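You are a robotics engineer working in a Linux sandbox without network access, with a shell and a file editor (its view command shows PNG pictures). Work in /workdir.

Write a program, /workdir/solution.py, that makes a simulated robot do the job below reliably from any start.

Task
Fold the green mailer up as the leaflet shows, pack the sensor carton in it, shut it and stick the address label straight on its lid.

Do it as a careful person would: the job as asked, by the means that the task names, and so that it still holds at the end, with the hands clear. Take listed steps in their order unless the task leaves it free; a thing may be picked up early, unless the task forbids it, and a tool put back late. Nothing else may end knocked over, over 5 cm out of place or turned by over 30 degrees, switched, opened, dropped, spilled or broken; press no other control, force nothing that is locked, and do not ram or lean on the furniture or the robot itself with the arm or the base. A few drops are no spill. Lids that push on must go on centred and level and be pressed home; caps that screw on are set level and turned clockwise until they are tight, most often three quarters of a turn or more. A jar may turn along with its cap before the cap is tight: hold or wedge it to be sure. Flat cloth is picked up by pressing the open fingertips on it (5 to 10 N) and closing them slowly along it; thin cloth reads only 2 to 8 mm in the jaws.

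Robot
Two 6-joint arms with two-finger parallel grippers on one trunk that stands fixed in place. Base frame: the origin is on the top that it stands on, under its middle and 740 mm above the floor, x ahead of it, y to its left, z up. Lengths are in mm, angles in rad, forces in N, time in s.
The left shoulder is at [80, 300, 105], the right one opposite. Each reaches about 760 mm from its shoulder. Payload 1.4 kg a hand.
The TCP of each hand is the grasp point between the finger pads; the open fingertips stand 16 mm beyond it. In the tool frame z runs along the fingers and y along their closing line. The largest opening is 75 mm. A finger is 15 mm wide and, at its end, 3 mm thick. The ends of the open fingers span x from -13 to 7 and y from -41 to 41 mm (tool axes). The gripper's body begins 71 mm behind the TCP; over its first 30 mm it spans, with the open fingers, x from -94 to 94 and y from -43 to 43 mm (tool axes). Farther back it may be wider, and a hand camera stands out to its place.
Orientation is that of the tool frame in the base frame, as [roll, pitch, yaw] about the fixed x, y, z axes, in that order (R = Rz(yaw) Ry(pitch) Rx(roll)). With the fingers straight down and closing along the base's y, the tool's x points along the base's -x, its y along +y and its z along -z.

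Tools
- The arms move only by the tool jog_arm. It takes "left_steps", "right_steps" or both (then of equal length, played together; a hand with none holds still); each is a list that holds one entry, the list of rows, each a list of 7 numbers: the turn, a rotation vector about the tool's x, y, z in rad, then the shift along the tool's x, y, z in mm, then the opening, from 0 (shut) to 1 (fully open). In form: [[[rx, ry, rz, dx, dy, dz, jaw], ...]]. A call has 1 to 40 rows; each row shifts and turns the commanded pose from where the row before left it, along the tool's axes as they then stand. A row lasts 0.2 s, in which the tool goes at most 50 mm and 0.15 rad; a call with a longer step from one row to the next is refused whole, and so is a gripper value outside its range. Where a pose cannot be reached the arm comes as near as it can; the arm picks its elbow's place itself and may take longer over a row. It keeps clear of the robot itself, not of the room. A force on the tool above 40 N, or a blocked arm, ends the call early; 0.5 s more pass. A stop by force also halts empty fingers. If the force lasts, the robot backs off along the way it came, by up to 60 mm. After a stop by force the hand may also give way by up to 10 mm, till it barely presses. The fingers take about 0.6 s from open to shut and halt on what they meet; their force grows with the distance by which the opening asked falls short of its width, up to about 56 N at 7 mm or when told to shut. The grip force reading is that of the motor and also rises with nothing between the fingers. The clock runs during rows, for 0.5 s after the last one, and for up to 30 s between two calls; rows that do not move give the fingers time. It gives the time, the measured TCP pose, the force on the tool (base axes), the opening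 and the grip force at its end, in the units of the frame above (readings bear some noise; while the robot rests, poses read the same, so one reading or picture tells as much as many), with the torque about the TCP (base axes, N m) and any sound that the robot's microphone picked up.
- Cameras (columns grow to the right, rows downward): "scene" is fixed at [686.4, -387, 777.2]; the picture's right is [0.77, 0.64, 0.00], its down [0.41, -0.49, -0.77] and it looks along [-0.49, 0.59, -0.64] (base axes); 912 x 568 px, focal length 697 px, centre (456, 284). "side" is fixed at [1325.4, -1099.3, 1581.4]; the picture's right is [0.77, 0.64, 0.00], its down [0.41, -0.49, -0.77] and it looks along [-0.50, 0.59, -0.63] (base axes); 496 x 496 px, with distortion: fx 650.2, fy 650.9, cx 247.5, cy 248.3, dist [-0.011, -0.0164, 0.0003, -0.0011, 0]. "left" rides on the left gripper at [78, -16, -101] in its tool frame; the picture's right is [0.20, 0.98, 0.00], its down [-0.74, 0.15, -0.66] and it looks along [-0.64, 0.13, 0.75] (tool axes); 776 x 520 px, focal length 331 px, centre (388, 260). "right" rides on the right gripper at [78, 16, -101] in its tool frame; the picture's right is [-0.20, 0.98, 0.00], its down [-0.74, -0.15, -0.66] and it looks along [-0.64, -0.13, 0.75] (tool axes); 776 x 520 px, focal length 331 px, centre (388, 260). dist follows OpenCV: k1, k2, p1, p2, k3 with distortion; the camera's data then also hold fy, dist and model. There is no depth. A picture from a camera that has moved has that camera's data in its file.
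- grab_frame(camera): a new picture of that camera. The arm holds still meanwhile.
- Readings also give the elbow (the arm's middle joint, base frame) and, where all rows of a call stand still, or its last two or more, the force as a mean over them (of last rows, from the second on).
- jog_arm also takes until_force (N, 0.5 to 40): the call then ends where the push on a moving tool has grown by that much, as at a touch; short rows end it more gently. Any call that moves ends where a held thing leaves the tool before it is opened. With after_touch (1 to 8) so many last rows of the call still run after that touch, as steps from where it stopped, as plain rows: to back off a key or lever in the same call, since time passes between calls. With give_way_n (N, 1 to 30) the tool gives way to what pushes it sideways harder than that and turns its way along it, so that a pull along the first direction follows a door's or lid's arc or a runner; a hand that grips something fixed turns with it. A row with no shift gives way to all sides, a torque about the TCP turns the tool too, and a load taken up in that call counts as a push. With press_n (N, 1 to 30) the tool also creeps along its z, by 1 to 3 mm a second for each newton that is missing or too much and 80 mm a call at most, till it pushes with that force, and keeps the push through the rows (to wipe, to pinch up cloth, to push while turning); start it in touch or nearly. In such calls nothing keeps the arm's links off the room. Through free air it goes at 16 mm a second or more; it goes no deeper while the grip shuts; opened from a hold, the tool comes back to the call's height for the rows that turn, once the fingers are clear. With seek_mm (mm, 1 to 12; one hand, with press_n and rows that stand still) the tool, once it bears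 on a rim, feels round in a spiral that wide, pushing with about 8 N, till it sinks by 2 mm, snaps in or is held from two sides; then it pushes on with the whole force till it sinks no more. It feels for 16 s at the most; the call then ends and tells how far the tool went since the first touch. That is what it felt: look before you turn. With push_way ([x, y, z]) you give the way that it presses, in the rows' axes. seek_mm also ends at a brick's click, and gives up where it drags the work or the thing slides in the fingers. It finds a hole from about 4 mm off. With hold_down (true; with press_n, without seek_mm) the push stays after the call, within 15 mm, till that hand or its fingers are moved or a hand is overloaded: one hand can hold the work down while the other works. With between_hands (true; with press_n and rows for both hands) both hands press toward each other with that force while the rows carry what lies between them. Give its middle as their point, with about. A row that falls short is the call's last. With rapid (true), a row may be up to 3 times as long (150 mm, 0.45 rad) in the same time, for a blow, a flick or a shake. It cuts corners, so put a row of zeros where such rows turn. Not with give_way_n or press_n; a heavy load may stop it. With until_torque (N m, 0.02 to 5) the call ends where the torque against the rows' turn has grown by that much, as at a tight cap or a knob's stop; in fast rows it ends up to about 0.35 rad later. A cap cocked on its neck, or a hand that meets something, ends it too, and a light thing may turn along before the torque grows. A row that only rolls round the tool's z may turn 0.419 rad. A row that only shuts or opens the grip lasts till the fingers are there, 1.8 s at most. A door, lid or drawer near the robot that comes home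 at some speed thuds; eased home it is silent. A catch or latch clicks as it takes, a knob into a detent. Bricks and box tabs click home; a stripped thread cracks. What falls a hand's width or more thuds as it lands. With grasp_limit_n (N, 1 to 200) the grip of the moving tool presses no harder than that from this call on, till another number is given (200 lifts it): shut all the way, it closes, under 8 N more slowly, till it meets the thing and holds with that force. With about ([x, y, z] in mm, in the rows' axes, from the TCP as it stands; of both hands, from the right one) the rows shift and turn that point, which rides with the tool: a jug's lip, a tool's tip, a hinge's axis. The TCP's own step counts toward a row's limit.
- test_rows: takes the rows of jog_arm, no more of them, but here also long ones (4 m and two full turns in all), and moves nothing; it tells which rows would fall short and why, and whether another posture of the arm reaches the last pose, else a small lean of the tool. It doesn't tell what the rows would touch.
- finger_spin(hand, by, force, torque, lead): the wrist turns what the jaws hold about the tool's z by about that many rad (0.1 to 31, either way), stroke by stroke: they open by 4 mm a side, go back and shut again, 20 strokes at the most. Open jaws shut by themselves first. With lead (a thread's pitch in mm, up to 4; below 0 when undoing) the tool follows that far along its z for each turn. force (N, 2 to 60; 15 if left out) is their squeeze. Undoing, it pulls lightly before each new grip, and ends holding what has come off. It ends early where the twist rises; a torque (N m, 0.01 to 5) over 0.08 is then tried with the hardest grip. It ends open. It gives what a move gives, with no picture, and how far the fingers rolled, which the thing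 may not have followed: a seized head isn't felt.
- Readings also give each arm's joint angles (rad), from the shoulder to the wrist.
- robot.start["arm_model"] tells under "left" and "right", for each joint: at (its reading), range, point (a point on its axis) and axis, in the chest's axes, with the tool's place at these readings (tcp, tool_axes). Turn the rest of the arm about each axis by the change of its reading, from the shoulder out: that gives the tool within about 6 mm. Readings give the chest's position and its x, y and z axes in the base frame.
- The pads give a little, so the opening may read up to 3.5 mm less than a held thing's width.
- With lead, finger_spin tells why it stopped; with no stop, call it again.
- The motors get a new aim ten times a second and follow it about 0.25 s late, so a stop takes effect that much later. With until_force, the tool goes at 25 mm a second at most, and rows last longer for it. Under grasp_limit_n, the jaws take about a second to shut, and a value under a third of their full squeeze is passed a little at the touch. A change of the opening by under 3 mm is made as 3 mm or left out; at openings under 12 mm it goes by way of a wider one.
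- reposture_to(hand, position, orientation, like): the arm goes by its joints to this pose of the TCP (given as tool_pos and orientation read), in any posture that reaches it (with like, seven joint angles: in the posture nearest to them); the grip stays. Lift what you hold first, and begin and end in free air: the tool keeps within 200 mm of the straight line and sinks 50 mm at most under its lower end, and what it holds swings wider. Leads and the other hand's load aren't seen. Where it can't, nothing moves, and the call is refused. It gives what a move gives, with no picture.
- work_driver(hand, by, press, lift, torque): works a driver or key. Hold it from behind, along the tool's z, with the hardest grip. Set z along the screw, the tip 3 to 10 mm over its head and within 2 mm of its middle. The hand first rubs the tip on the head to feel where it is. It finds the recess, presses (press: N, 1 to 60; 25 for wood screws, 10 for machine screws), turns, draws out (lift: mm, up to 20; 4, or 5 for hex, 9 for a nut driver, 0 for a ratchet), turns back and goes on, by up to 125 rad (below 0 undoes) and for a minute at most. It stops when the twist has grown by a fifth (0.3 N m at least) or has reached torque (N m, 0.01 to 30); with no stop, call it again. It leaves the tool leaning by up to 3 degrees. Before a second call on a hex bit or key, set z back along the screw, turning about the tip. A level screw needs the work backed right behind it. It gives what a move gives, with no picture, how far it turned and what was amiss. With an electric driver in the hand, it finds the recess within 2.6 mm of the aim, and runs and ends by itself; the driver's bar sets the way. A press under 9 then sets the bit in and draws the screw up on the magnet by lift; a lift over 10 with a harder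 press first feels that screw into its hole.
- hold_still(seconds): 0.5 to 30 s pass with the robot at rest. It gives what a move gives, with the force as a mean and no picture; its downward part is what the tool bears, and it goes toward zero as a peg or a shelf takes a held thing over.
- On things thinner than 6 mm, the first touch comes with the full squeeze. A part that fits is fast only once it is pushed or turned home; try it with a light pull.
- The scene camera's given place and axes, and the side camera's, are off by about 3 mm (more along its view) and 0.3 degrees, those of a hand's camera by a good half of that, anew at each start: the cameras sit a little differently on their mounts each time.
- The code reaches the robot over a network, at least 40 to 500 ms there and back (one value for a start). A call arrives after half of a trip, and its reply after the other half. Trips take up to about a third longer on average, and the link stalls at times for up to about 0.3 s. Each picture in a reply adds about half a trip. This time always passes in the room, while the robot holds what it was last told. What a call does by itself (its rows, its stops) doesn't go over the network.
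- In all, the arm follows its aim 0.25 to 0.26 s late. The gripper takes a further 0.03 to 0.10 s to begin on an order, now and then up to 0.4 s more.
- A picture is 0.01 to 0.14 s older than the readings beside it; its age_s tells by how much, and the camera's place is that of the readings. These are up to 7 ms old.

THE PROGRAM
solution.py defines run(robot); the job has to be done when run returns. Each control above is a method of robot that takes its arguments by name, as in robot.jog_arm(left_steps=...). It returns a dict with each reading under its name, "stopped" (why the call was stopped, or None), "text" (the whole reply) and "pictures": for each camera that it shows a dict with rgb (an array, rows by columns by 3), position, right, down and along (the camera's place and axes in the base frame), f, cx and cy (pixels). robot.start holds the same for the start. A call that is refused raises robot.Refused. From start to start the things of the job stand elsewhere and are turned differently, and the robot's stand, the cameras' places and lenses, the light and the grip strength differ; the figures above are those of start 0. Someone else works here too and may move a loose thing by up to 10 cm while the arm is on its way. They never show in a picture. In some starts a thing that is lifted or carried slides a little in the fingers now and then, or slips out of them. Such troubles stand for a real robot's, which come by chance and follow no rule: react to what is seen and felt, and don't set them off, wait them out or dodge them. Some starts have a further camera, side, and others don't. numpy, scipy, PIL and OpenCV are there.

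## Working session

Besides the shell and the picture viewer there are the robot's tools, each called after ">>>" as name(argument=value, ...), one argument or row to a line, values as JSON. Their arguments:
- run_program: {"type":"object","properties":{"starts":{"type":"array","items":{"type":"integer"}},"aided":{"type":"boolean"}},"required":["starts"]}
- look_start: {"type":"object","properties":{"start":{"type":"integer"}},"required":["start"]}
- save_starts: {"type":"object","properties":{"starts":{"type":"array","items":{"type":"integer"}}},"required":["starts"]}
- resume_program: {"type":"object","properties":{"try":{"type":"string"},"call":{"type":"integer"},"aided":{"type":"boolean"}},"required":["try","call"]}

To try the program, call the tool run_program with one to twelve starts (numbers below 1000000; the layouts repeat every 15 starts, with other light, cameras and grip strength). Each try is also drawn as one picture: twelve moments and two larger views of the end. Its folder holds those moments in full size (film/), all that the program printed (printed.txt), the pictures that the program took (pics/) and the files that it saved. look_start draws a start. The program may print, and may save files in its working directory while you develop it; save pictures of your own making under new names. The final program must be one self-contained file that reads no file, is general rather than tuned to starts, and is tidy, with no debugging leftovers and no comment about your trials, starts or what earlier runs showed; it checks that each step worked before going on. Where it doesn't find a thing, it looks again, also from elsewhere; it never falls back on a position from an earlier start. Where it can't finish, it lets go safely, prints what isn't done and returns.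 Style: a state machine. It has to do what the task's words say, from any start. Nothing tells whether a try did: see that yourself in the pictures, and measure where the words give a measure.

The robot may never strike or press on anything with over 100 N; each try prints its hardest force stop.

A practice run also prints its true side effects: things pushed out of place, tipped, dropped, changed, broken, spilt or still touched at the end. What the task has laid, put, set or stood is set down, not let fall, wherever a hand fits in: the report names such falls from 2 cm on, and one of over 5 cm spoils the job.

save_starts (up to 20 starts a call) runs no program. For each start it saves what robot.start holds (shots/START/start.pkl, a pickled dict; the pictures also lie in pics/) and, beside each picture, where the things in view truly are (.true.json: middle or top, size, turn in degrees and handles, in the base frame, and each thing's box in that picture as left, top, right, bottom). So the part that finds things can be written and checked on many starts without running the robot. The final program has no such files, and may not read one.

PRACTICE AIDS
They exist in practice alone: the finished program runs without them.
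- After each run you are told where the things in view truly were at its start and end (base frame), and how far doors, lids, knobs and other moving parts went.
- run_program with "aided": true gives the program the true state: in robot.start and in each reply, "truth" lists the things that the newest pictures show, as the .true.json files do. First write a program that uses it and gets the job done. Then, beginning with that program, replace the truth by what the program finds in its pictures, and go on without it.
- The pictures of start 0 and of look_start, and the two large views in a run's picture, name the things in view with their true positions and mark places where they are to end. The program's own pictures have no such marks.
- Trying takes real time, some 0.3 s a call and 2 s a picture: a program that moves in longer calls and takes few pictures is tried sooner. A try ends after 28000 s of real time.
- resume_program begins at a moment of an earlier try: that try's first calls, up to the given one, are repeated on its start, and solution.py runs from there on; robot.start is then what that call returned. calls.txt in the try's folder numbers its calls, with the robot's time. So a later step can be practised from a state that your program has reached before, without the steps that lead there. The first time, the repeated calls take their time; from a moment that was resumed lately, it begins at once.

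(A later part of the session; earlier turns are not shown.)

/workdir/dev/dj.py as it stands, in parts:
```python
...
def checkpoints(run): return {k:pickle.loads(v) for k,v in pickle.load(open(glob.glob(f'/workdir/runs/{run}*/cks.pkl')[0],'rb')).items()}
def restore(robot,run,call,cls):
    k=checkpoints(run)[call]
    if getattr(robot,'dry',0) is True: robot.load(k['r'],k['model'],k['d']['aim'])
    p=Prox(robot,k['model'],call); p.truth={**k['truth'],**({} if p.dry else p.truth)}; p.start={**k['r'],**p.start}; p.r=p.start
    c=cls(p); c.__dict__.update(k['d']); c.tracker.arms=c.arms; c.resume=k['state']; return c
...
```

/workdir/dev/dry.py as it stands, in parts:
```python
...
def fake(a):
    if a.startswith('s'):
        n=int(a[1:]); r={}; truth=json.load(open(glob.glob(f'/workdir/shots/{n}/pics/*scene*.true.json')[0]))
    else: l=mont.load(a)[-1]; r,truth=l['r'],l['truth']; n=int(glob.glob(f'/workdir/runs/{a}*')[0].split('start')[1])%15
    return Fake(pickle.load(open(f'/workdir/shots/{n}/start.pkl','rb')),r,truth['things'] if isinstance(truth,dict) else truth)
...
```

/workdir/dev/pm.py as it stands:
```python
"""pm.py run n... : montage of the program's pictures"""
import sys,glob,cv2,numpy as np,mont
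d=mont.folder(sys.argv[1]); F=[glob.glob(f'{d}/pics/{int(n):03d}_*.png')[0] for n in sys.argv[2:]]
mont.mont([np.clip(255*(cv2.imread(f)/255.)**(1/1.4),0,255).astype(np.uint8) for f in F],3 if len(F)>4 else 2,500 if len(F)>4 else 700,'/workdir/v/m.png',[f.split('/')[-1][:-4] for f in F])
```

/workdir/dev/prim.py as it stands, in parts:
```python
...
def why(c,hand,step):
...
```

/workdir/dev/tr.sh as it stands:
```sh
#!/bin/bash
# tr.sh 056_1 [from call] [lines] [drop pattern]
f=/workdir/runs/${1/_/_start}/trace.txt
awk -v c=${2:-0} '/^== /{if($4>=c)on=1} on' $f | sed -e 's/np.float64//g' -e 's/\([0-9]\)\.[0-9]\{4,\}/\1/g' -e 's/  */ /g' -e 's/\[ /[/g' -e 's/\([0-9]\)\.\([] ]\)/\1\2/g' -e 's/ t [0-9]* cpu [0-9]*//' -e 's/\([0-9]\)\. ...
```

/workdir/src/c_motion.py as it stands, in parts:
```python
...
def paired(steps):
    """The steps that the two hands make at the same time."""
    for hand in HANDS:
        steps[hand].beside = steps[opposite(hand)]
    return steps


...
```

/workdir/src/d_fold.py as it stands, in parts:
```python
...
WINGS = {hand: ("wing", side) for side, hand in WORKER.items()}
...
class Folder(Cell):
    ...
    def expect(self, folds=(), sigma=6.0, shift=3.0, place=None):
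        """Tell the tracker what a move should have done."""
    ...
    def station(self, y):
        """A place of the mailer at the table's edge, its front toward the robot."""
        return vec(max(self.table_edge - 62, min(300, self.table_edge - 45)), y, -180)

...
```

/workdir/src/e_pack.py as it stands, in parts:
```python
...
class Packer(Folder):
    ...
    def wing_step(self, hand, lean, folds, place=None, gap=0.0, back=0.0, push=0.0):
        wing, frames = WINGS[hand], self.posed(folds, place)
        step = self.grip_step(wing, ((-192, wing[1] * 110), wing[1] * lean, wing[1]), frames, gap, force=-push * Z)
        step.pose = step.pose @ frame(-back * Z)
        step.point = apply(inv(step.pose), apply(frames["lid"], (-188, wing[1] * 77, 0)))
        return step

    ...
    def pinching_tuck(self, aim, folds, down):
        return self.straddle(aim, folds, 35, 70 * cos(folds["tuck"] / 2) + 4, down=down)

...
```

```bash
cd /workdir/runs; for d in 064_* 068_*; do echo -n "${d:9}: "; grep -A6 -E "^  pinched r" $d/trace.txt | grep -E "TU=" | grep -E "pinched|together|sunk" | sed -E -e 's/^  (.)[a-z]* . \[([^]]*)\] F\[([^]]*)\] gap [^ ]* (.*) \| \[ *([0-9]*)\. *([-0-9]*)\. *([-0-9]*)\.\] ([0-9]*).*/\1 \4 \7/' -e 's/w\+=//; s/LI=/L/; s/w-=//; s/TU=/T/' | tr '\n' '|'; echo -n "  BA: "; grep -E "returned|roll up a side|^  rolled l" $d/trace.txt | sed -E -e 's/^  (...).*BA=([0-9]*).*/\1\2/' | head -4| tr '\n' ' '; echo; done
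```

```text
120: p 84 L28 45 T142 -177|t 86 L36 89 T146 -178|t 86 L36 86 T146 -178|s 88 L75 88 T122 -177|  BA: ret86 ret91 rol88 rol86 
121: p 84 L28 47 T149 -180|t 86 L36 92 T149 179|t 86 L36 86 T149 178|s 89 L75 88 T123 179|  BA: ret83 ret90 rol89 rol86 
122: p L27 84 T149 48 -180|t L33 85 T151 90 -180|t L33 85 T151 85 -180|s L74 88 T128 88 -180|  BA: ret83 ret91 rol88 rol86 
123: p 84 L27 T146 46 -180|t 85 L33 T148 90 -180|t 85 L33 T148 85 -180|s 88 L76 T123 88 -180|  BA: ret82 ret90 rol88 rol86 
124: p 84 L28 47 T144 -179|t 85 L34 91 T144 179|t 85 L34 85 T144 179|s 88 L75 88 T120 179|  BA: ret84 ret91 rol88 rol86 
125: p 83 L27 T144 47 -180|t 84 L33 T146 91 179|t 84 L32 T146 84 179|s 88 L75 T124 88 179|  BA: ret82 ret90 rol88 rol86 
126: p 84 L28 48 T147 -180|t 85 L34 87 T148 -178|t 85 L34 85 T148 -178|s 88 L74 88 T122 -179|  BA: ret83 ret91 rol88 rol86 
127: p L27 82 T150 47 -180|t L33 83 T150 91 -180|t L32 84 T150 84 -180|s L32 85 T152 83 -180|  BA: ret83 ret90 rol89 rol86 
128: p 84 L28 T144 46 -179|t 86 L36 T145 88 -179|t 86 L36 T145 86 -179|s 88 L75 T120 88 -179|  BA: ret82 ret91 rol88 rol87 
131: p 84 L28 47 T150 -180|t 85 L34 91 T152 179|t 85 L34 85 T152 179|s 88 L75 88 T128 179|  BA: ret90 ret90 rol88 rol86 
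133: p 84 L28 T144 46 -179|t 85 L33 T146 87 -178|t 85 L33 T146 85 -178|s 88 L75 T120 88 -178|  BA: ret84 ret90 rol88 rol86 
134: p 84 L28 T138 45 -178|t 86 L35 T143 88 -179|t 86 L35 T143 86 -179|s 88 L74 T117 88 -178|  BA: ret84 ret91 rol89 rol88 
135: p 83 L28 45 T138 -178|t 84 L33 88 T140 -179|t 85 L33 85 T140 -179|s 88 L74 88 T115 -179|  BA: ret87 ret90 rol88 rol86 
137: p 83 L28 T146 48 -180|t 84 L33 T148 89 -178|t 84 L33 T148 84 -178|s 88 L76 T126 88 -179|  BA: ret84 ret90 rol88 rol86 
139: p 84 L28 47 T147 -180|t 86 L36 88 T148 -179|t 86 L36 86 T148 -179|s 88 L74 88 T123 -179|  BA: ret84 ret91 rol88 rol87 
142: p L28 47 83 T144 -180|t L33 88 83 T147 -179|t L32 84 84 T147 -179|s L75 88 88 T123 -179|  BA: ret82 ret91 rol88 rol86 
146: p 47 82 L28 T144 -180|t 90 83 L33 T147 -180|t 84 84 L33 T147 179|s 88 88 L76 T126 179|  BA: ret81 ret90 rol89 rol86 
148: p L28 84 T146 46 -180|t L36 86 T146 90 -179|t L36 86 T146 86 -179|s L74 88 T120 88 -179|  BA: ret83 ret90 rol88 rol86 
149: p 84 L28 T144 45 -178|t 86 L35 T146 89 -179|t 86 L36 T146 86 -179|s 88 L75 T122 88 -179|  BA: ret86 ret91 rol88 rol86 
200: p 83 L28 T141 47 -179|t 84 L33 T147 90 -180|t 84 L33 T147 84 -180|s 88 L77 T128 88 179|  BA: ret85 ret90 rol88 rol86 
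203: p 83 L28 T144 48 -180|t 84 L33 T147 89 179|t 85 L33 T147 85 179|s 88 L75 T121 88 179|  BA: ret84 ret90 rol88 rol86 
204: p 83 48 T145 L28 -180|t 84 92 T147 L32 178|t 85 84 T147 L33 178|s 88 88 T123 L76 179|  BA: ret82 ret90 rol88 rol86 
208: p L28 83 T145 46 -180|t L33 83 T146 88 -179|t L32 84 T146 84 -180|s L76 88 T126 88 179|  BA: ret84 ret91 rol88 rol86 
210: p 84 L28 45 T140 -178|t 85 L34 89 T143 -179|t 85 L34 85 T142 -179|s 88 L74 88 T118 -178|  BA: ret86 ret90 rol88 rol86 
```

```bash
cd /workdir/dev; python3 pm.py 067_start210 386 387 414 415 2>&1 | tail -1; ls ../runs/067_start210/pics | grep png | sed -n 95,112p | tr '\n' ' '; ls ../runs/070_start210 ../runs/070_start210/film
```

```text
376_scene.png 378_left.png 379_scene.png 386_left.png 387_scene.png 393_left.png 394_scene.png 396_left.png 397_scene.png 400_right.png 401_scene.png 414_right.png 415_scene.png 418_right.png 419_scene.png 446_right.png 447_scene.png 453_left.png ../runs/070_start210:
calls.txt
film
film.png
printed.txt
solution.py

../runs/070_start210/film:
00_0s.png
01_34s.png
02_76s.png
03_126s.png
04_164s.png
05_208s.png
06_260s.png
07_324s.png
08_409s.png
09_571s.png
10_706s.png
11_833s.png
```

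```bash
cd /workdir/dev; export OMP_NUM_THREADS=1; sed -n 44,85p prim.py; cat dd.py; cat > /tmp/t.py <<'E'
import sys; sys.path.insert(0,'/workdir/dev')
from dj import *
import dry,prim
for run,n in (('068_start210',0),('068_start137',2),('068_start146',11)):
    ck=checkpoints(run); call=[k for k,v in ck.items() if v['state']=='fold_flaps'][0]
    c=restore(dry.fake(f's{n}'),run,call,J); c.expect({'lid':27,'tuck':150,WINGS[RIGHT]:84,WINGS[LEFT]:47},1,1,c.station(-25)+(6,0,0))
    aim=(1,32,47,1)
    def stage(lid, wing, down, push=0.0, gap=0.0, back=0.0):
        folds = {"lid": lid, "tuck": FOLDED, WINGS[LEFT]: wing}
        return paired({RIGHT: c.pinching_tuck(aim, folds, down), LEFT: c.wing_step(LEFT, LEAN, folds, None, gap, back, push)})
    for lid in (27,37,40,43,46):
        for gap,back in ((0,0),(16,50)):
            s=stage(lid,90,5,0,gap,back); print(run,lid,back,*[prim.why(c,h,s[h]) for h in HANDS])
E
grep -n "^def " prim.py
```

```text
    except Failed as e: c.out+=str(e)
    return f'{c.out} [{time.time()-t0:.1f}s]'
PN=['tipA','tipB','rootA','rootB','rail','motor','stalk','cam']
def why(c,hand,step):
    q=c.planned_joints(hand,step)
    if q is None: return -99,'far'
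    arm=c.arms[hand]; mm=np.minimum(q-arm.limits[:,0],arm.limits[:,1]-q); res=[(np.degrees(mm.min())-3,'j%d'%mm.argmin())]
    tool,pts,ax=c.tracker.true_chain(hand,q); fr=step.frames or c.tracker.frames(); o=opposite(hand); oth=step.beside and (c.planned_joints(o,step.beside),step.beside.gap)
    if oth and oth[0] is None: return -99,'o.far'
    ob=Obstacles(c,hand,step.frames,oth,step.touch)
    for pn,part in list(zip(PN,arm.hand_parts(step.gap)))[2:]:
        res.append((ob.over_table(apply(tool,part.cloud))+2,pn+'/table'))
        for n,P in PANELS.items():
            if n not in step.touch: res.append((part.distance(apply(inv(tool)@fr[n],P.cloud))+.5,pn+'/'+ab(n)))
        for n,cl in c.things.items():
            if n not in step.touch: res.append((part.distance(apply(inv(tool),cl))+.5,pn+'/'+n))
    for i,l in enumerate(arm.links(pts,ax)[1:]): res.append((min(capsule_distance(ob.cloud,*l),ob.over_table(l[1])-l[2])+2,'link%d'%(i+1)))
    res.append((ob.clearances(q,step.gap)[2]+.1,'robot'))
    o=opposite(hand)
    if o in c.holding or oth:
        To=c.tracker.true_chain(o,oth[0] if oth else c.joints(o))[0]
        for pn,part in zip(PN,arm.hand_parts(step.gap)):
            for on,op in zip(PN,c.arms[o].hand_parts(oth[1] if oth else c.gap(o))): res.append((part.distance(apply(inv(tool)@To,op.cloud))/2.5-2,pn+'/o.'+on))
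    return min(res)
def explain(c,steps_of,options,n=4):
    out=[]
    for b,h,d in options:
        st=list(steps_of(*d))
        if h is None:
            print('   ',d,line(c,st)); continue
        out.append((min(c.rate(h,[s],-40) for s in st),h,d,st))
    for r,h,d,st in sorted(out,key=lambda o:-o[0])[:n]: print('    ',h[0],''.join(fmt(d).split())[:40],' '.join('%.0f:%s'%w if w[0]<12 else '.' for w in (why(c,h,s) for s in st)))

def line(c,st,h=None): return ' '.join('%.0f:%s'%w if w[0]<12 else '.' for w in (why(c,h,s) if h else min((lambda w:(w[0],k[0]+'.'+w[1]))(why(c,k,s[k])) for k in HANDS) for s in st))
"""dry run of the whole job: python3 dd.py starts..."""
from dj import *
import dry
EDGE={2:355,11:350}
class Dry(J):
    def view(s,*a): return None
    def look(s,*a,**k): s.views=[None,None]
    def survey(s):
        if s.resume: return super().survey()
        p=s.robot; s.table_edge=s.edge; s.tracker.reset('base',p.base(),1); T=s.T
        s.cplace=vec(*T['sensor carton']['centre'][:2],T['sensor carton']['yaw']); s.lplace=vec(*T['address label']['centre'][:2],T['address label']['yaw']-90,75)
        for pl in (s.cplace,s.lplace): s.view_from_above(pl[:3]*(1,1,0)); print('  view',s.pose(LEFT)[:3,3],s.pose(RIGHT)[:3,3])
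        s.note_carton(s.cplace); s.note_label(s.lplace); s.floor=0; s.calibrate(LEFT,4); s.calibrate(RIGHT,3); return s.lift_front
    def seek(s,what,f,v): return (s.tracker['base'] if 'carton' in s.riders else s.cplace) if 'carton' in what else s.lplace,None
    def pack(s):
        Tracker.hide_robot=lambda *v:0
        e_pack.fit_carton=lambda v,at,seeds:(seeds[0],True); super().pack()
    def carry(s,hand,steps,pace): s.move(hand,[Step(t.pose) for t in steps],pace)
    def peel(s):
        f_label.find_label=lambda v:(None,False); f_label.fit_label=lambda *a:(np.zeros(3),True); Tracker.hide_robot=Tracker.update=lambda *v:0; super().peel()
    def set_gap(s,hand,gap,**o):
        s.clicks+=2; return super().set_gap(hand,gap,**o)
    def aims(s,hand,steps): return super().aims(hand,[Step(t.pose,t.gap) for t in steps])
    def choose(s,what,steps_of,options):
        h,d=super().choose(what,steps_of,options); r=s.rate(h,steps_of(*d),-99); print(f'   room {r:.0f} {what}')
        if r<4:
            import prim; prim.explain(s,steps_of,[(0,h,d)])
        return h,d
def things(n):
    T={}
    for f in glob.glob(f'/workdir/shots/{n}/pics/*.true.json'):
        t=json.load(open(f)); T.update({k['name']:k for k in (t['things'] if isinstance(t,dict) else t)})
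    return T
if __name__=='__main__':
    for n in map(int,sys.argv[1:]):
        Dry.edge=EDGE.get(n,398); Dry.T={'address label':dict(centre=[110,565,75],yaw=90),'sensor carton':dict(centre=[120,-90,16],yaw=90),**things(n)}; f=dry.fake(f's{n}'); t0=time.time(); print('START',n); main(f,cls=Dry); print('robot s',f.rows*.2,'cpu',round(time.time()-t0))
5:def cell(edge,place,folds,start=8,cls=J):
15:def fmt(d): return str(d).replace('np.float64','').replace(' ','')
16:def setq(c,h,step):
40:def probe(edge,place,folds,f,start=8,detail=False,width=50):
47:def why(c,hand,step):
68:def explain(c,steps_of,options,n=4):
77:def line(c,st,h=None): return ' '.join('%.0f:%s'%w if w[0]<12 else '.' for w in (why(c,h,s) if h else min((lambda w:(w[0],k[0]+'.'+w[1]))(why(c,k,s[k])) for k in HANDS) for s in st))
```

```bash
cd /workdir/dev; export OMP_NUM_THREADS=1; sed -i "s/print(run,lid,back,\*\[prim.why(c,h,s\[h\]) for h in HANDS\])/print(run,lid,back,*['%.0f:%s'%prim.why(c,h,s[h]) for h in HANDS],c.planned_joints(LEFT,s[LEFT]).round(2).tolist())/" /tmp/t.py; python3 /tmp/t.py
```

```text
068_start210 27 0 10:rail/o.rootA 4:rootB/w+ [1.12, -0.1, 2.37, 0.01, 2.6, 0.58]
068_start210 27 50 11:rail/o.rootA 4:rootB/w+ [1.28, -0.17, 2.31, 0.34, 2.72, 0.82]
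068_start210 37 0 10:rail/o.rootA 2:rootB/w+ [1.2, -0.03, 2.57, -0.51, 2.75, 0.38]
068_start210 37 50 8:j4 2:rootB/w+ [1.38, -0.12, 2.53, -0.11, 2.91, 0.67]
068_start210 40 0 -0:cam/table 2:rootB/w+ [1.22, 0.03, 2.63, -0.74, 2.79, 0.29]
068_start210 40 50 6:j4 2:rootB/w+ [1.4, -0.08, 2.6, -0.35, 2.96, 0.56]
068_start210 43 0 -10:cam/table 2:rootB/w+ [1.24, 0.12, 2.68, -1.0, 2.82, 0.17]
068_start210 43 50 -7:cam/table 2:rootB/w+ [1.42, 0.01, 2.68, -0.71, 3.0, 0.37]
068_start210 46 0 -20:cam/table 1:rootB/w+ [1.25, 0.23, 2.71, -1.31, 2.84, 0.02]
068_start210 46 50 -19:cam/table 1:rootB/w+ [1.44, 0.18, 2.76, -1.25, 3.03, 0.07]
068_start137 27 0 9:rail/o.rootA 3:rootB/w+ [1.22, -0.13, 2.38, 0.18, 2.67, 0.76]
068_start137 27 50 11:rail/o.rootA 3:rootB/w+ [1.39, -0.15, 2.28, 0.62, 2.77, 1.1]
068_start137 37 0 9:rail/o.rootA 2:rootB/w+ [1.3, -0.07, 2.59, -0.34, 2.84, 0.55]
068_start137 37 50 5:j4 2:rootB/w+ [1.49, -0.08, 2.43, 0.4, 2.97, 1.13]
068_start137 40 0 -0:cam/table 2:rootB/w+ [1.32, -0.01, 2.65, -0.59, 2.88, 0.43]
068_start137 40 50 1:j4 2:rootB/w+ [1.52, -0.05, 2.48, 0.29, 3.03, 1.1]
068_start137 43 0 -11:cam/table 1:rootB/w+ [1.34, 0.09, 2.71, -0.92, 2.91, 0.26]
068_start137 43 50 -8:cam/table 1:rootB/w+ [1.54, -0.02, 2.55, 0.06, 3.09, 0.98]
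068_start137 46 0 -22:cam/table 1:rootB/w+ [1.36, 0.24, 2.75, -1.33, 2.93, 0.05]
068_start137 46 50 -21:cam/table 1:rootB/w+ [1.56, 0.2, 2.77, -1.27, 3.13, 0.1]
068_start146 27 0 9:rail/o.rootA 5:rootB/w+ [1.25, -0.15, 2.36, 0.21, 2.68, 0.83]
068_start146 27 50 11:rail/o.rootA 5:rootB/w+ [1.43, -0.14, 2.23, 0.69, 2.78, 1.22]
068_start146 37 0 9:rail/o.rootA 4:rootB/w+ [1.34, -0.1, 2.55, -0.25, 2.86, 0.65]
068_start146 37 50 5:j4 4:rootB/w+ [1.54, -0.04, 2.33, 0.64, 2.97, 1.39]
068_start146 40 0 2:cam/table 4:rootB/w+ [1.36, -0.05, 2.62, -0.5, 2.9, 0.53]
068_start146 40 50 2:j4 4:rootB/w+ [1.56, 0.02, 2.34, 0.68, 3.03, 1.5]
068_start146 43 0 -9:cam/table 4:rootB/w+ [1.38, 0.03, 2.69, -0.84, 2.94, 0.35]
068_start146 43 50 -5:cam/table 4:rootB/w+ [1.58, 0.12, 2.3, 0.86, 3.08, 1.75]
068_start146 46 0 -19:cam/table 3:rootB/w+ [1.4, 0.19, 2.75, -1.32, 2.97, 0.09]
068_start146 46 50 -50:j5 3:rootB/w+ [1.6, 0.5, 2.13, 1.79, 3.11, 2.88]
```

```bash
cd /workdir/dev; grep -h TEXT ../runs/068_*/trace.txt | grep -v click | sed -E 's/TEXT [0-9]+//; s/row [0-9]+/row N/' | cut -c1-150 | sort | uniq -c | sort -rn | head -12; ./tr.sh 068_208 225 32 | cut -c1-160; ls ../runs/067_start208/pics | grep png | sed -n 60,90p | tr '\n' ' '; echo;  ls ../runs/068_start208/pics | grep png | sed -n 58,80p | tr '\n' ' '
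```

```text
      8    stopped in row N (right hand): the arm was blocked; the commanded pose is now the measured one []
      2    stopped in row N (right hand): the held thing left the tool; the commanded pose is now the measured one []
      2    stopped in row N (left hand): the force on the tool passed its limit at 40 N (the readings are from after the stop); the commanded pose is now the 
      1    stopped in row N (left hand): the arm was blocked (hand on something outside); the commanded pose is now the measured one []
== lock_sides call 236
 holds r [58 41 39] F[-1 -1 16] gap 2/58 fe+=85 FR=88 fe-=86 be+=82 o-=27 BA=74 be-=85 w+=-2 | [340 -53 -180]
== lock_sides call 246
 look 73 l 75/103 5s err [0 1 0] be--3
 fold the back wall (((-180,-103),-22,-1),(-0),0) l [-89 -140 118] F[-2 0 1] gap 25/0 fe+=85 FR=88 fe-=86 be+=82 o-=27 BA=74 be-=85 w+=-2 | [340 -53 -180]
 held l [-60 -103 121] F[1 0 8] gap 2/58 fe+=85 FR=88 fe-=86 be+=82 o-=26 BA=91 be-=85 LI=-3 w+=-2 | [340 -53 -180]
 returned l [-57 -102 126] F[3 0 1] gap 2/58 fe+=85 FR=89 fe-=86 be+=82 o-=26 BA=91 be-=85 LI=-3 w+=-2 | [340 -53 -180] 1 c259
 look 75 l 243/289 1s err [1 1 0 ] be--4 LI+5
 look 77 l 465/520 2s err [1 0 0] fe--4
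 roll up a side ((22,20,20,-1),25) l [23 -226 31] F[0 3 -1] gap 14/0 fe+=85 FR=88 fe-=86 be+=82 o-=26 BA=88 be-=85 w+=-2 | [340 -53 -180]
 rolled l [20 -76 19] F[0 0 1] gap 29/2 o=89 t=98 i=58 BA=86 c273
 shut l [21 -85 19] F[1 2 4] gap 8/32 o=90 t=68 i=111 BA=86 c275
 light l [21 -85 18] F[0 1 11] gap 8/32 o=90 t=69 i=111 BA=86 c277
 down l [21 -85 17] F[-2 4 18] gap 8/31 o=90 t=69 i=110 BA=86 c278
 rolled l [22 -81 36] F[-1 -1 0] gap 28/0 o=87 t=66 i=83 BA=86 c284
 shut l [22 -87 37] F[-1 0 0] gap 8/58 o=90 t=68 i=111 BA=86 c285
 light l [24 -87 36] F[2 -2 5] gap 9/7 o=90 t=69 i=110 BA=86 c287
 TEXT 288 None ['heard: click, click']
 down l [22 -87 7] F[0 0 7] gap 9/6 o=90 t=81 i=98 BA=88 c288
 look 79 l 311/342 1s err [1 0 0] FR+3
== lock_sides call 294
 tip the mailer (((88,55),-10,-1),) r [71 52 74] F[0 1 1] gap 24/0 fe+=85 FR=88 be+=81 BA=88 w+=-2 | [341 -52 -180]
 tipped r [54 91 46] F[0 1 2] gap 2/46 fe+=86 FR=89 o+=52 be+=85 BA=88 w+=-2 | [343 -85 -180] 52 c306
 down r [54 55 34] F[-1 -1 -1] gap 2/47 fe+=84 FR=89 o+=26 be+=81 BA=88 w+=-2 | [344 -52 -180] 1 c308
== lock_sides call 311
 holds l [60 -43 38] F[-1 1 16] gap 2/58 fe+=84 FR=89 o+=26 be+=81 BA=88 w+=-2 | [336 53 -180]
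== lock_sides call 323
 look 87 r 424/483 1s err [0 0 0 ] FR-3
 roll up a side ((22,10,20,1),25) r [16 227 30] F[-1 0 1] gap 13/0 fe+=84 FR=89 o+=26 be+=81 BA=88 w+=-2 | [336 53 -180]
 rolled r [20 74 15] F[0 0 1] gap 29/0 o=88 t=98 i=58 BA=88 c333
 shut r [21 82 16] F[1 0 3] gap 8/58 o=90 t=70 i=110 BA=88 c334
 TEXT 336 None ['heard: click, click']
208_right.png 209_scene.png 212_right.png 213_scene.png 220_right.png 221_scene.png 227_right.png 228_scene.png 238_left.png 239_scene.png 246_left.png 247_scene.png 250_left.png 251_scene.png 258_left.png 259_scene.png 265_left.png 266_scene.png 275_left.png 276_scene.png 279_right.png 280_scene.png 289_left.png 290_scene.png 301_left.png 302_scene.png 305_left.png 306_scene.png 353_left.png 354_scene.png 361_left.png 
199_right.png 200_scene.png 207_right.png 208_scene.png 214_right.png 215_scene.png 225_left.png 226_scene.png 233_left.png 234_scene.png 237_left.png 238_scene.png 245_left.png 246_scene.png 252_left.png 253_scene.png 262_left.png 263_scene.png 266_right.png 267_scene.png 276_left.png 277_scene.png 289_left.png 
```

```bash
cd /workdir/dev; ls ../runs/068_start208/pics | grep png | sed -n 78,88p | tr '\n' ' '; python3 - <<'E'
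import cv2,numpy as np,glob
def L(r,n):
    im=cv2.imread(glob.glob(f'/workdir/runs/{r}/pics/{n}_*.png')[0]); im=np.clip(255*(im/255.)**(1/1.4),0,255).astype(np.uint8)[150:480,330:730]; cv2.putText(im,f'{r} {n}',(5,20),0,.6,(0,0,255),2); return im
a=[L('067_start208',n) for n in (290,302,306)]; b=[L('068_start208',n) for n in (277,290,294)]
cv2.imwrite('/workdir/v/m.png',np.vstack([np.hstack(a),np.hstack(b)]))
E
```

```text
276_left.png 277_scene.png 289_left.png 290_scene.png 293_left.png 294_scene.png 321_left.png 322_scene.png 328_right.png 329_scene.png 338_right.png 
```

View /workdir/v/m.png

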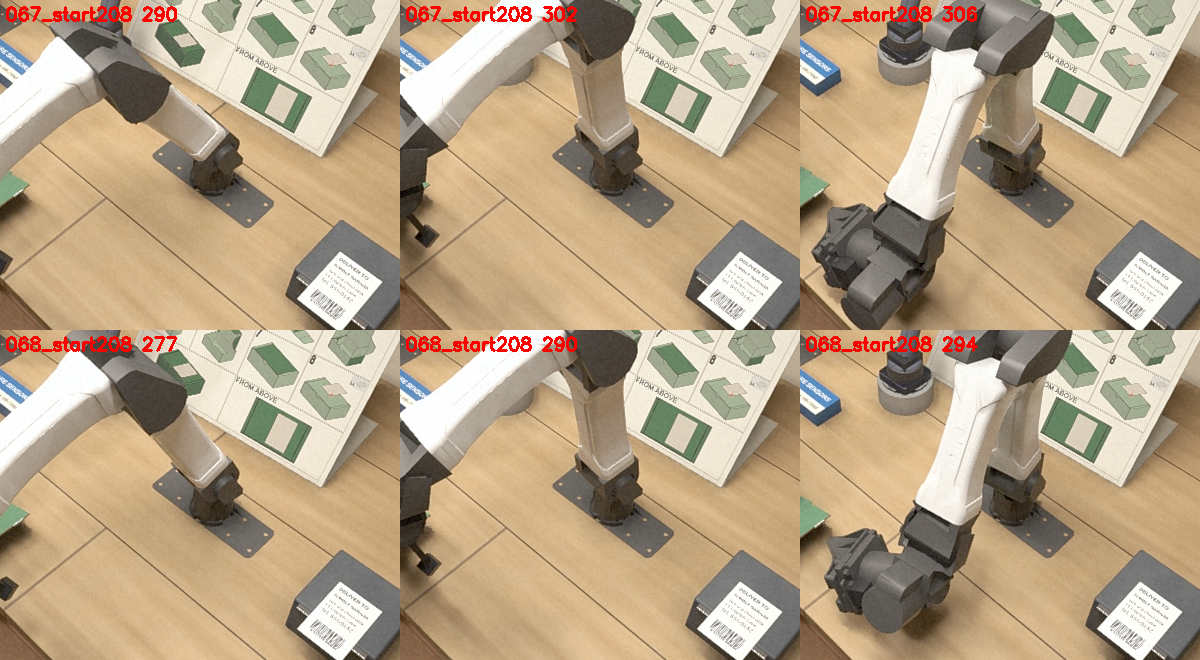

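```bash
cd /workdir/dev; python3 - <<'E'
import cv2,numpy as np,glob
def L(r,n):
    im=cv2.imread(glob.glob(f'/workdir/runs/{r}/pics/{n}_*.png')[0]); im=np.clip(255*(im/255.)**(1/1.4),0,255).astype(np.uint8)[130:460,40:440].copy(); cv2.putText(im,f'{r} {n}',(5,20),0,.6,(0,0,255),2); return im
a=[L('067_start208',n) for n in (290,302,306)]; b=[L('068_start208',n) for n in (277,290,294)]
cv2.imwrite('/workdir/v/m.png',np.vstack([np.hstack(a),np.hstack(b)]))
E
```

```text
(no output)
```

View /workdir/v/m.png

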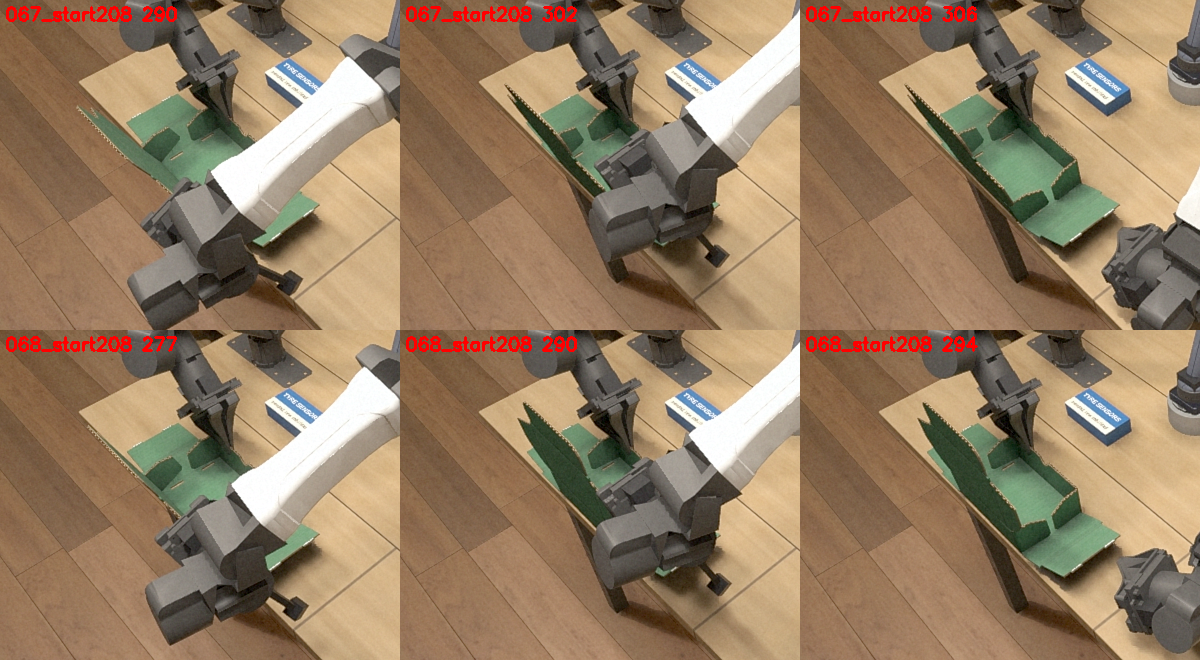

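```bash
cd /workdir/dev; for r in 068_208 068_210; do ./tr.sh $r 0 400 'XXX' | sed -n '/fold the back wall/,/roll up/p' | grep -v "^ look\|^==" | sed -E 's/^ ([a-z]*)[^[]*\[([^]]*)\] F\[([^]]*)\].*(BA=[0-9]*)( [a-z+=0-9-]*)*( LI=[-0-9]*)?.*\] ?([0-9]*).*/\1 \4\6/' | tr '\n' ';'; echo; done;  for d in ../runs/064_* ../runs/068_*; do echo -n "${d##*start}: ";  grep -A12 -m1 "fold the back wall" $d/trace.txt | grep -E "^  (over|trimmed|returned)" | sed -E 's/^  (.).*BA=([0-9]*).*/\1\2/' | tr '\n' ' '; grep -m1 "fold an ear" $d/trace.txt | sed -E 's/.*BA=([0-9]*).*/rest \1/' | tr '\n' ' ';  grep "fold the back wall" $d/trace.txt | tail -1 | sed -E 's/.*BA=([0-9]*).*/later \1/' | tr '\n' '|'; done
```

```text
fold BA=37;around BA=37;gripped BA=36;held BA=36;alone BA=104;over BA=140;trimmed BA=144;returned BA=84;take BA=83;around BA=83;gripped BA=83;holds BA=82; fold an ear (148,(([0,25,50,68,72,82]),([51,44,49,50,48,42]),([-48,-73,-108,-133 r [-103 125 36] F[-1 0 -1] gap 0/44 FR=88 be+=-12 BA=82 be-=-12 w+=-2 | [340 49 -180];swept BA=74;trimmed BA=74; fold an ear (148,([[-5,-5,-5,-5,-5,-5],[50,50,50,50,50,50],[180,180,180,180,180, r [78 142 44] F[1 0 1] gap 0/44 FR=88 be+=82 BA=74 be-=-12 w+=-2 | [340 49 -180];swept BA=74;trimmed BA=74;take BA=74;around BA=74;gripped BA=74;holds BA=74; fold an ear (148,(([-10,15,40,58,62,72]),([51,44,49,50,48,42]),([-48,-73,-108,-1 l [-105 -127 31] F[-1 0 0] gap 0/0 fe+=85 FR=88 be+=82 BA=74 be-=-12 w+=-2 | [339 -52 -1;swept BA=74;trimmed BA=74; fold an ear (148,([[-20,-20,-20,-20,-20,-20],[50,50,50,50,50,50],[180,180,180,18 l [92 -131 45] F[0 0 0] gap 0/0 fe+=85 FR=88 be+=82 BA=74 be-=86 w+=-2 | [339 -52 -180];swept BA=74;trimmed BA=74;tip BA=74;around BA=74;gripped BA=74;tipped BA=74;down BA=74;take BA=74;around BA=74;gripped BA=74;holds BA=74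;fold BA=74;around BA=74;gripped BA=74;held BA=91;returned BA=91;roll BA=88;
fold BA=38;around BA=38;gripped BA=36; TEXT 150 stopped in row 20 (right hand): the arm was blocked; the commanded pose is now the measured one [];held BA=99;alone BA=100;over BA=141;trimmed BA=144;returned BA=86;take BA=85;around BA=85;gripped BA=85;holds BA=84; fold an ear (148,(([-10,15,40,58,62,72]),([45,38,43,44,42,36]),([-48,-73,-108,-1 r [-96 137 43 ] F[-3 0 0] gap 0/43 FR=88 BA=84 be-=-13 be+=-13 | [341 52 -180];swept BA=72;trimmed BA=72; fold an ear (148,([[-5,-5,-5,-5,-5,-5],[50,50,50,50,50,50],[180,180,180,180,180, r [78 143 43] F[1 -1 2] gap 0/44 FR=88 BA=72 be-=-13 be+=82 | [341 51 -180];swept BA=72;trimmed BA=72;take BA=72;around BA=72;gripped BA=72;holds BA=72; fold an ear (148,(([-10,15,40,58,62,72]),([51,44,49,50,48,42]),([-48,-73,-108,-1 l [-107 -128 28] F[0 -1 0] gap 0/0 FR=87 fe+=83 BA=72 be-=-13 be+=82 | [341 -51 -179];swept BA=74;trimmed BA=74; fold an ear (148,([[-5,-5,-5,-5,-5,-5],[50,50,50,50,50,50],[180,180,180,180,180, l [79 -141 44] F[1 0 1] gap 0/0 FR=87 fe+=83 BA=74 be-=84 be+=82 | [341 -51 -179];swept BA=74;trimmed BA=74;tip BA=74;around BA=74;gripped BA=74;tipped BA=74;down BA=74;take BA=74;around BA=74;gripped BA=74;holds BA=74;fold BA=74;around BA=74;gripped BA=75;held BA=90;returned BA=90;roll BA=88;
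120: o141 t144 r86 rest 84 later 74|121: o141 t145 r83 rest 82 later 74|122: o140 t144 r83 rest 82 later 75|123: o141 t145 r82 rest 80 later 76|124: o141 t144 r84 rest 82 later 74|125: o141 t144 r82 rest 81 later 75|126: o141 t144 r83 rest 82 later 74|127: o141 t145 r83 rest 82 later 75|128: o140 t144 r82 rest 81 later 75|131: o141 t144 r90 rest 85 later 75|133: o141 t144 r84 rest 83 later 74|134: o141 t144 r84 rest 83 later 74|135: o141 t144 r87 rest 84 later 75|137: o141 t144 r84 rest 83 later 74|139: o140 t145 r84 rest 83 later 75|142: o140 t144 r82 rest 80 later 75|146: o141 t145 r81 rest 81 later 75|148: o140 t144 r83 rest 82 later 75|149: o141 t144 r86 rest 85 later 75|200: o140 t144 r85 rest 84 later 74|203: o141 t144 r84 rest 83 later 73|204: o141 t145 r82 rest 81 later 74|208: o140 t144 r84 rest 82 later 74|210: o141 t144 r86 rest 84 later 74|
```

```bash
cd /workdir/runs; f() { awk -v a=$2 -v b=$3 'NR>1&&$1>=a&&$1<=b{printf "%s%s%.1f ", ($4=="hold_still"?"\n"$1" ":""), substr($4,1,1), $2-p} {p=$2} END{print ""}' $1/calls.txt; }; f 067_start208 110 175; echo; f 068_start208 105 160; grep -B3 -A4 "the arm was blocked" 068_start{208,210,135}/trace.txt | cut -c1-170 | sed 's/068_start//; s/.trace.txt//'; grep -A1 "was blocked" 064_*/trace.txt 068_*/trace.txt | grep -v "^--" | grep -v TEXT | awk '{print $2}' | sort | uniq -c
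```

```text
j1.4 j2.7 j1.8 j4.3 
114 h6.7 j2.5 j2.2 g0.2 g0.3 j3.7 j2.0 t0.6 j5.1 j3.7 g0.3 g0.3 j2.4 j1.0 j1.3 j1.4 j2.0 j0.9 j1.9 t0.5 j4.1 g0.3 g0.3 t2.1 j1.0 j0.9 j1.4 j1.2 j5.3 j2.1 j2.0 j2.3 t0.6 j6.9 r1.0 j4.0 j1.0 j1.4 
152 h8.7 j4.4 j1.5 j0.9 j0.9 
157 h3.8 j2.1 g0.2 g0.3 j8.0 r1.0 j7.7 r0.9 g0.2 g0.4 j2.0 j1.0 j1.3 j1.5 j1.8 j0.9 j2.2 t0.8 j3.6 

g0.3 j3.0 j2.1 t0.4 j5.1 j3.5 g0.2 g0.4 j2.4 j0.9 j1.3 j1.0 j2.0 j0.9 j1.9 t0.5 j6.3 g0.3 g0.3 t1.3 j0.9 j1.0 j1.3 j1.3 j4.6 j1.9 j2.1 t0.4 j6.7 j2.8 j0.9 j0.9 
137 h8.8 j3.3 j1.1 j1.2 j0.9 
142 h3.7 j2.2 g0.2 g0.3 j9.8 j10.0 j1.3 g0.2 g0.6 j3.6 j1.0 j1.5 j1.6 j1.7 j1.0 j2.1 t0.6 j3.8 g0.2 
210-  fold the back wall (((-180,103),22,1),(21.623529326361535),-36) r [-144.6  137.2   91. ] F[-4.  0.  0.] gap 29.7/0 FR=90 BA=38 w+=9 | [ 338.   80
210-  around r [-152.1  104.    79. ] F[-3.  0. -0.] gap 29.7/0 FR=90 BA=38 w+=9 | [ 338.   81. -180.] 0 c148
210-  gripped r [-150.   101.8   81.5] F[-1. -1. -0.] gap 2.3/41 FR=90 BA=36 w+=21 | [ 338.   80. -180.] 0 c149
210:  TEXT 150 stopped in row 20 (right hand): the arm was blocked; the commanded pose is now the measured one []
210-  held r [-15.1 103.3 119.3] F[-0.  1.  0.] gap 2.0/56 FR=91 BA=99 w+=21 LI=7 | [338.  80. 179.] 2 c151
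210-  alone r [-14.1 104.  117. ] F[ 1. -0.  0.] gap 2.0/56 FR=82 BA=100 w+=20 LI=7 | [338.  80. 178.] 0 c156
210-  over r [44.7 98.7 75. ] F[-3. -3. 12.] gap 2.3/56 FR=82 BA=141 be+=-7 w+=-33 LI=13 | [ 336.   85. -180.] 0 c157
210-  trimmed r [43.9 93.2 66.7] F[-2. -3. 13.] gap 2.3/56 FR=82 BA=144 be+=-15 w+=-31 LI=11 | [ 338.   93. -178.] 0 c159
--
135-  fold the back wall (((-180,103),22,1),(21.570703774928432),-36) r [-144.2  137.8   94.9] F[ 1.  1. -1.] gap 30.0/0 FR=90 BA=37 w+=9 | [ 337.   82
135-  around r [-153.1  103.6   79.2] F[-3. -0. -1.] gap 30.0/0 FR=90 BA=37 w+=9 | [ 337.   82. -180.] 0 c171
135-  gripped r [-151.3  101.2   81.1] F[3. 1. 0.] gap 2.0/56 FR=90 BA=36 w+=21 | [ 337.   82. -180.] 0 c172
135:  TEXT 173 stopped in row 20 (right hand): the arm was blocked; the commanded pose is now the measured one []
135-  held r [-15.8 102.6 119.7] F[-0.  1.  0.] gap 2.0/56 FR=91 BA=100 w+=22 LI=5 | [336.  82. 179.] 2 c174
135-  alone r [-15.1 103.5 117.5] F[-0.  0.  0.] gap 2.0/56 FR=83 BA=100 w+=19 LI=6 | [337.  83. 176.] 1 c179
135-  over r [46.6 97.7 75.1] F[ 1. -4. 10.] gap 2.2/56 FR=82 BA=141 be+=-7 w+=-32 LI=12 | [ 330.   88. -180.] 0 c180
135-  trimmed r [45.6 92.7 67.4] F[-3. -2. 12.] gap 2.2/56 FR=82 BA=144 be+=-15 w+=-31 LI=10 | [ 332.   94. -178.] 0 c182
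     18 held
      2 swung
```

```bash
cd /workdir/dev; ./tr.sh 064_127 0 500 | sed -n '/pinched r/,/== take_label/p' | cut -c1-150;  for d in ../runs/068_*; do grep -E "^  (sunk|trimmed r .*TU=)" $d/trace.txt | sed -E 's/^  (.)[a-z]* r \[([^]]*)\].*/\1 \2/' | tr '\n' ' '; grep -A1 "pinched r" $d/trace.txt | tail -1 | cut -c12-50; done
```

```text
 pinched r [-10 34 131] F[1 -2 5] gap 19/2 LI=27 w+=82 TU=150 w-=47 | [341 -27 -180]
 together l [12 -77 107 ] F[1 -1 3] gap 2/51 LI=33 w+=83 TU=150 w-=91 | [343 -27 -180]
 r [-3 33 124] F[0 -2 7] gap 20/3 LI=33 w+=83 TU=150 w-=91 | [343 -27 -180]
 together l [63 -77 104] F[0 0 -1] gap 16/0 LI=32 w+=84 TU=150 w-=84 | [342 -27 -180]
 r [-4 33 124] F[-1 -1 5] gap 20/3 LI=32 w+=84 TU=150 w-=84 | [342 -27 -180]
 sunk r [2 30 116] F[3 -2 12] gap 38/8 LI=32 w+=85 TU=152 w-=83 | [341 -27 -180] 2 c388
 trimmed r [17 31 75] F[-1 -1 6] gap 37/5 LI=64 w+=88 TU=140 w-=88 | [341 -27 -180]
 rocked r [33 33 68] F[1 0 6] gap 50/1 LI=84 w+=88 TU=102 w-=89 | [339 -28 179]
 down r [33 32 63] F[-1 -5 15] gap 53/1 LI=88 w+=88 TU=101 w-=89 | [339 -28 179]
 pressed r [36 33 55] F[0 -2 20] gap 53/2 LI=89 w+=88 TU=101 w-=89 | [339 -28 179]
 off r [43 36 105 ] F[0 0 -1] gap 53/0 LI=83 w+=89 TU=95 w-=89 | [327 -32 -180]
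 look 104 r 479/513 1s err [-11 0 0] TU-7 BAD
== press_home call 396
== take_label call 396
s 25.7 37.7 72.3 t 29. 40. 73. l [ 11.7 -79.1 105.7] F[ 2. -0.  3.] ga
s 28.3 35.2 68.8 t 32.5 37.7 70.  l [ 12.4 -76.9 110. ] F[-2.  3.  6.] ga
s 29.1 35.3 70.3 t 34.9 40.8 69.5 l [ 16.7 -78.5 103.5] F[1. 0. 2.] gap 2
s 27.3 36.5 70.5 t 30.3 39.2 71.4 l [ 13.9 -78.4 105.8] F[ 3. -1.  5.] ga
s 26.9 34.9 66.9 t 32.5 41.  68.5 l [ 12.1 -76.6 104.6] F[1. 1. 6.] gap 1
s 31.3 36.6 71.4 t 37.2 40.3 71.3 l [ 14.8 -78.9 104.6] F[-0.  2.  1.] ga
s 28.4 38.  68.9 t 36.8 44.1 69.4 l [ 14.2 -78.6 103.8] F[ 1. -1.  3.] ga
s 29.1 40.3 67.7 t 37.4 47.9 69.  l [ 12.9 -78.2 105.8] F[-1.  1.  5.] ga
s 28.9 37.7 70.4 t 33.1 41.4 70.8 l [ 12.2 -77.5 105.6] F[1. 0. 2.] gap 2
s 28.7 35.5 68.  t 36.  41.8 67.6 l [ 11.8 -76.8 106.5] F[ 3. -1.  3.] ga
s 28.5 36.3 67.4 t 36.4 41.7 67.9 l [ 14.  -78.5 105.8] F[-1.  0.  4.] ga
s 30.6 37.3 71.2 t 35.5 40.8 71.1 l [ 13.  -78.7 104.3] F[0. 0. 1.] gap 2
```

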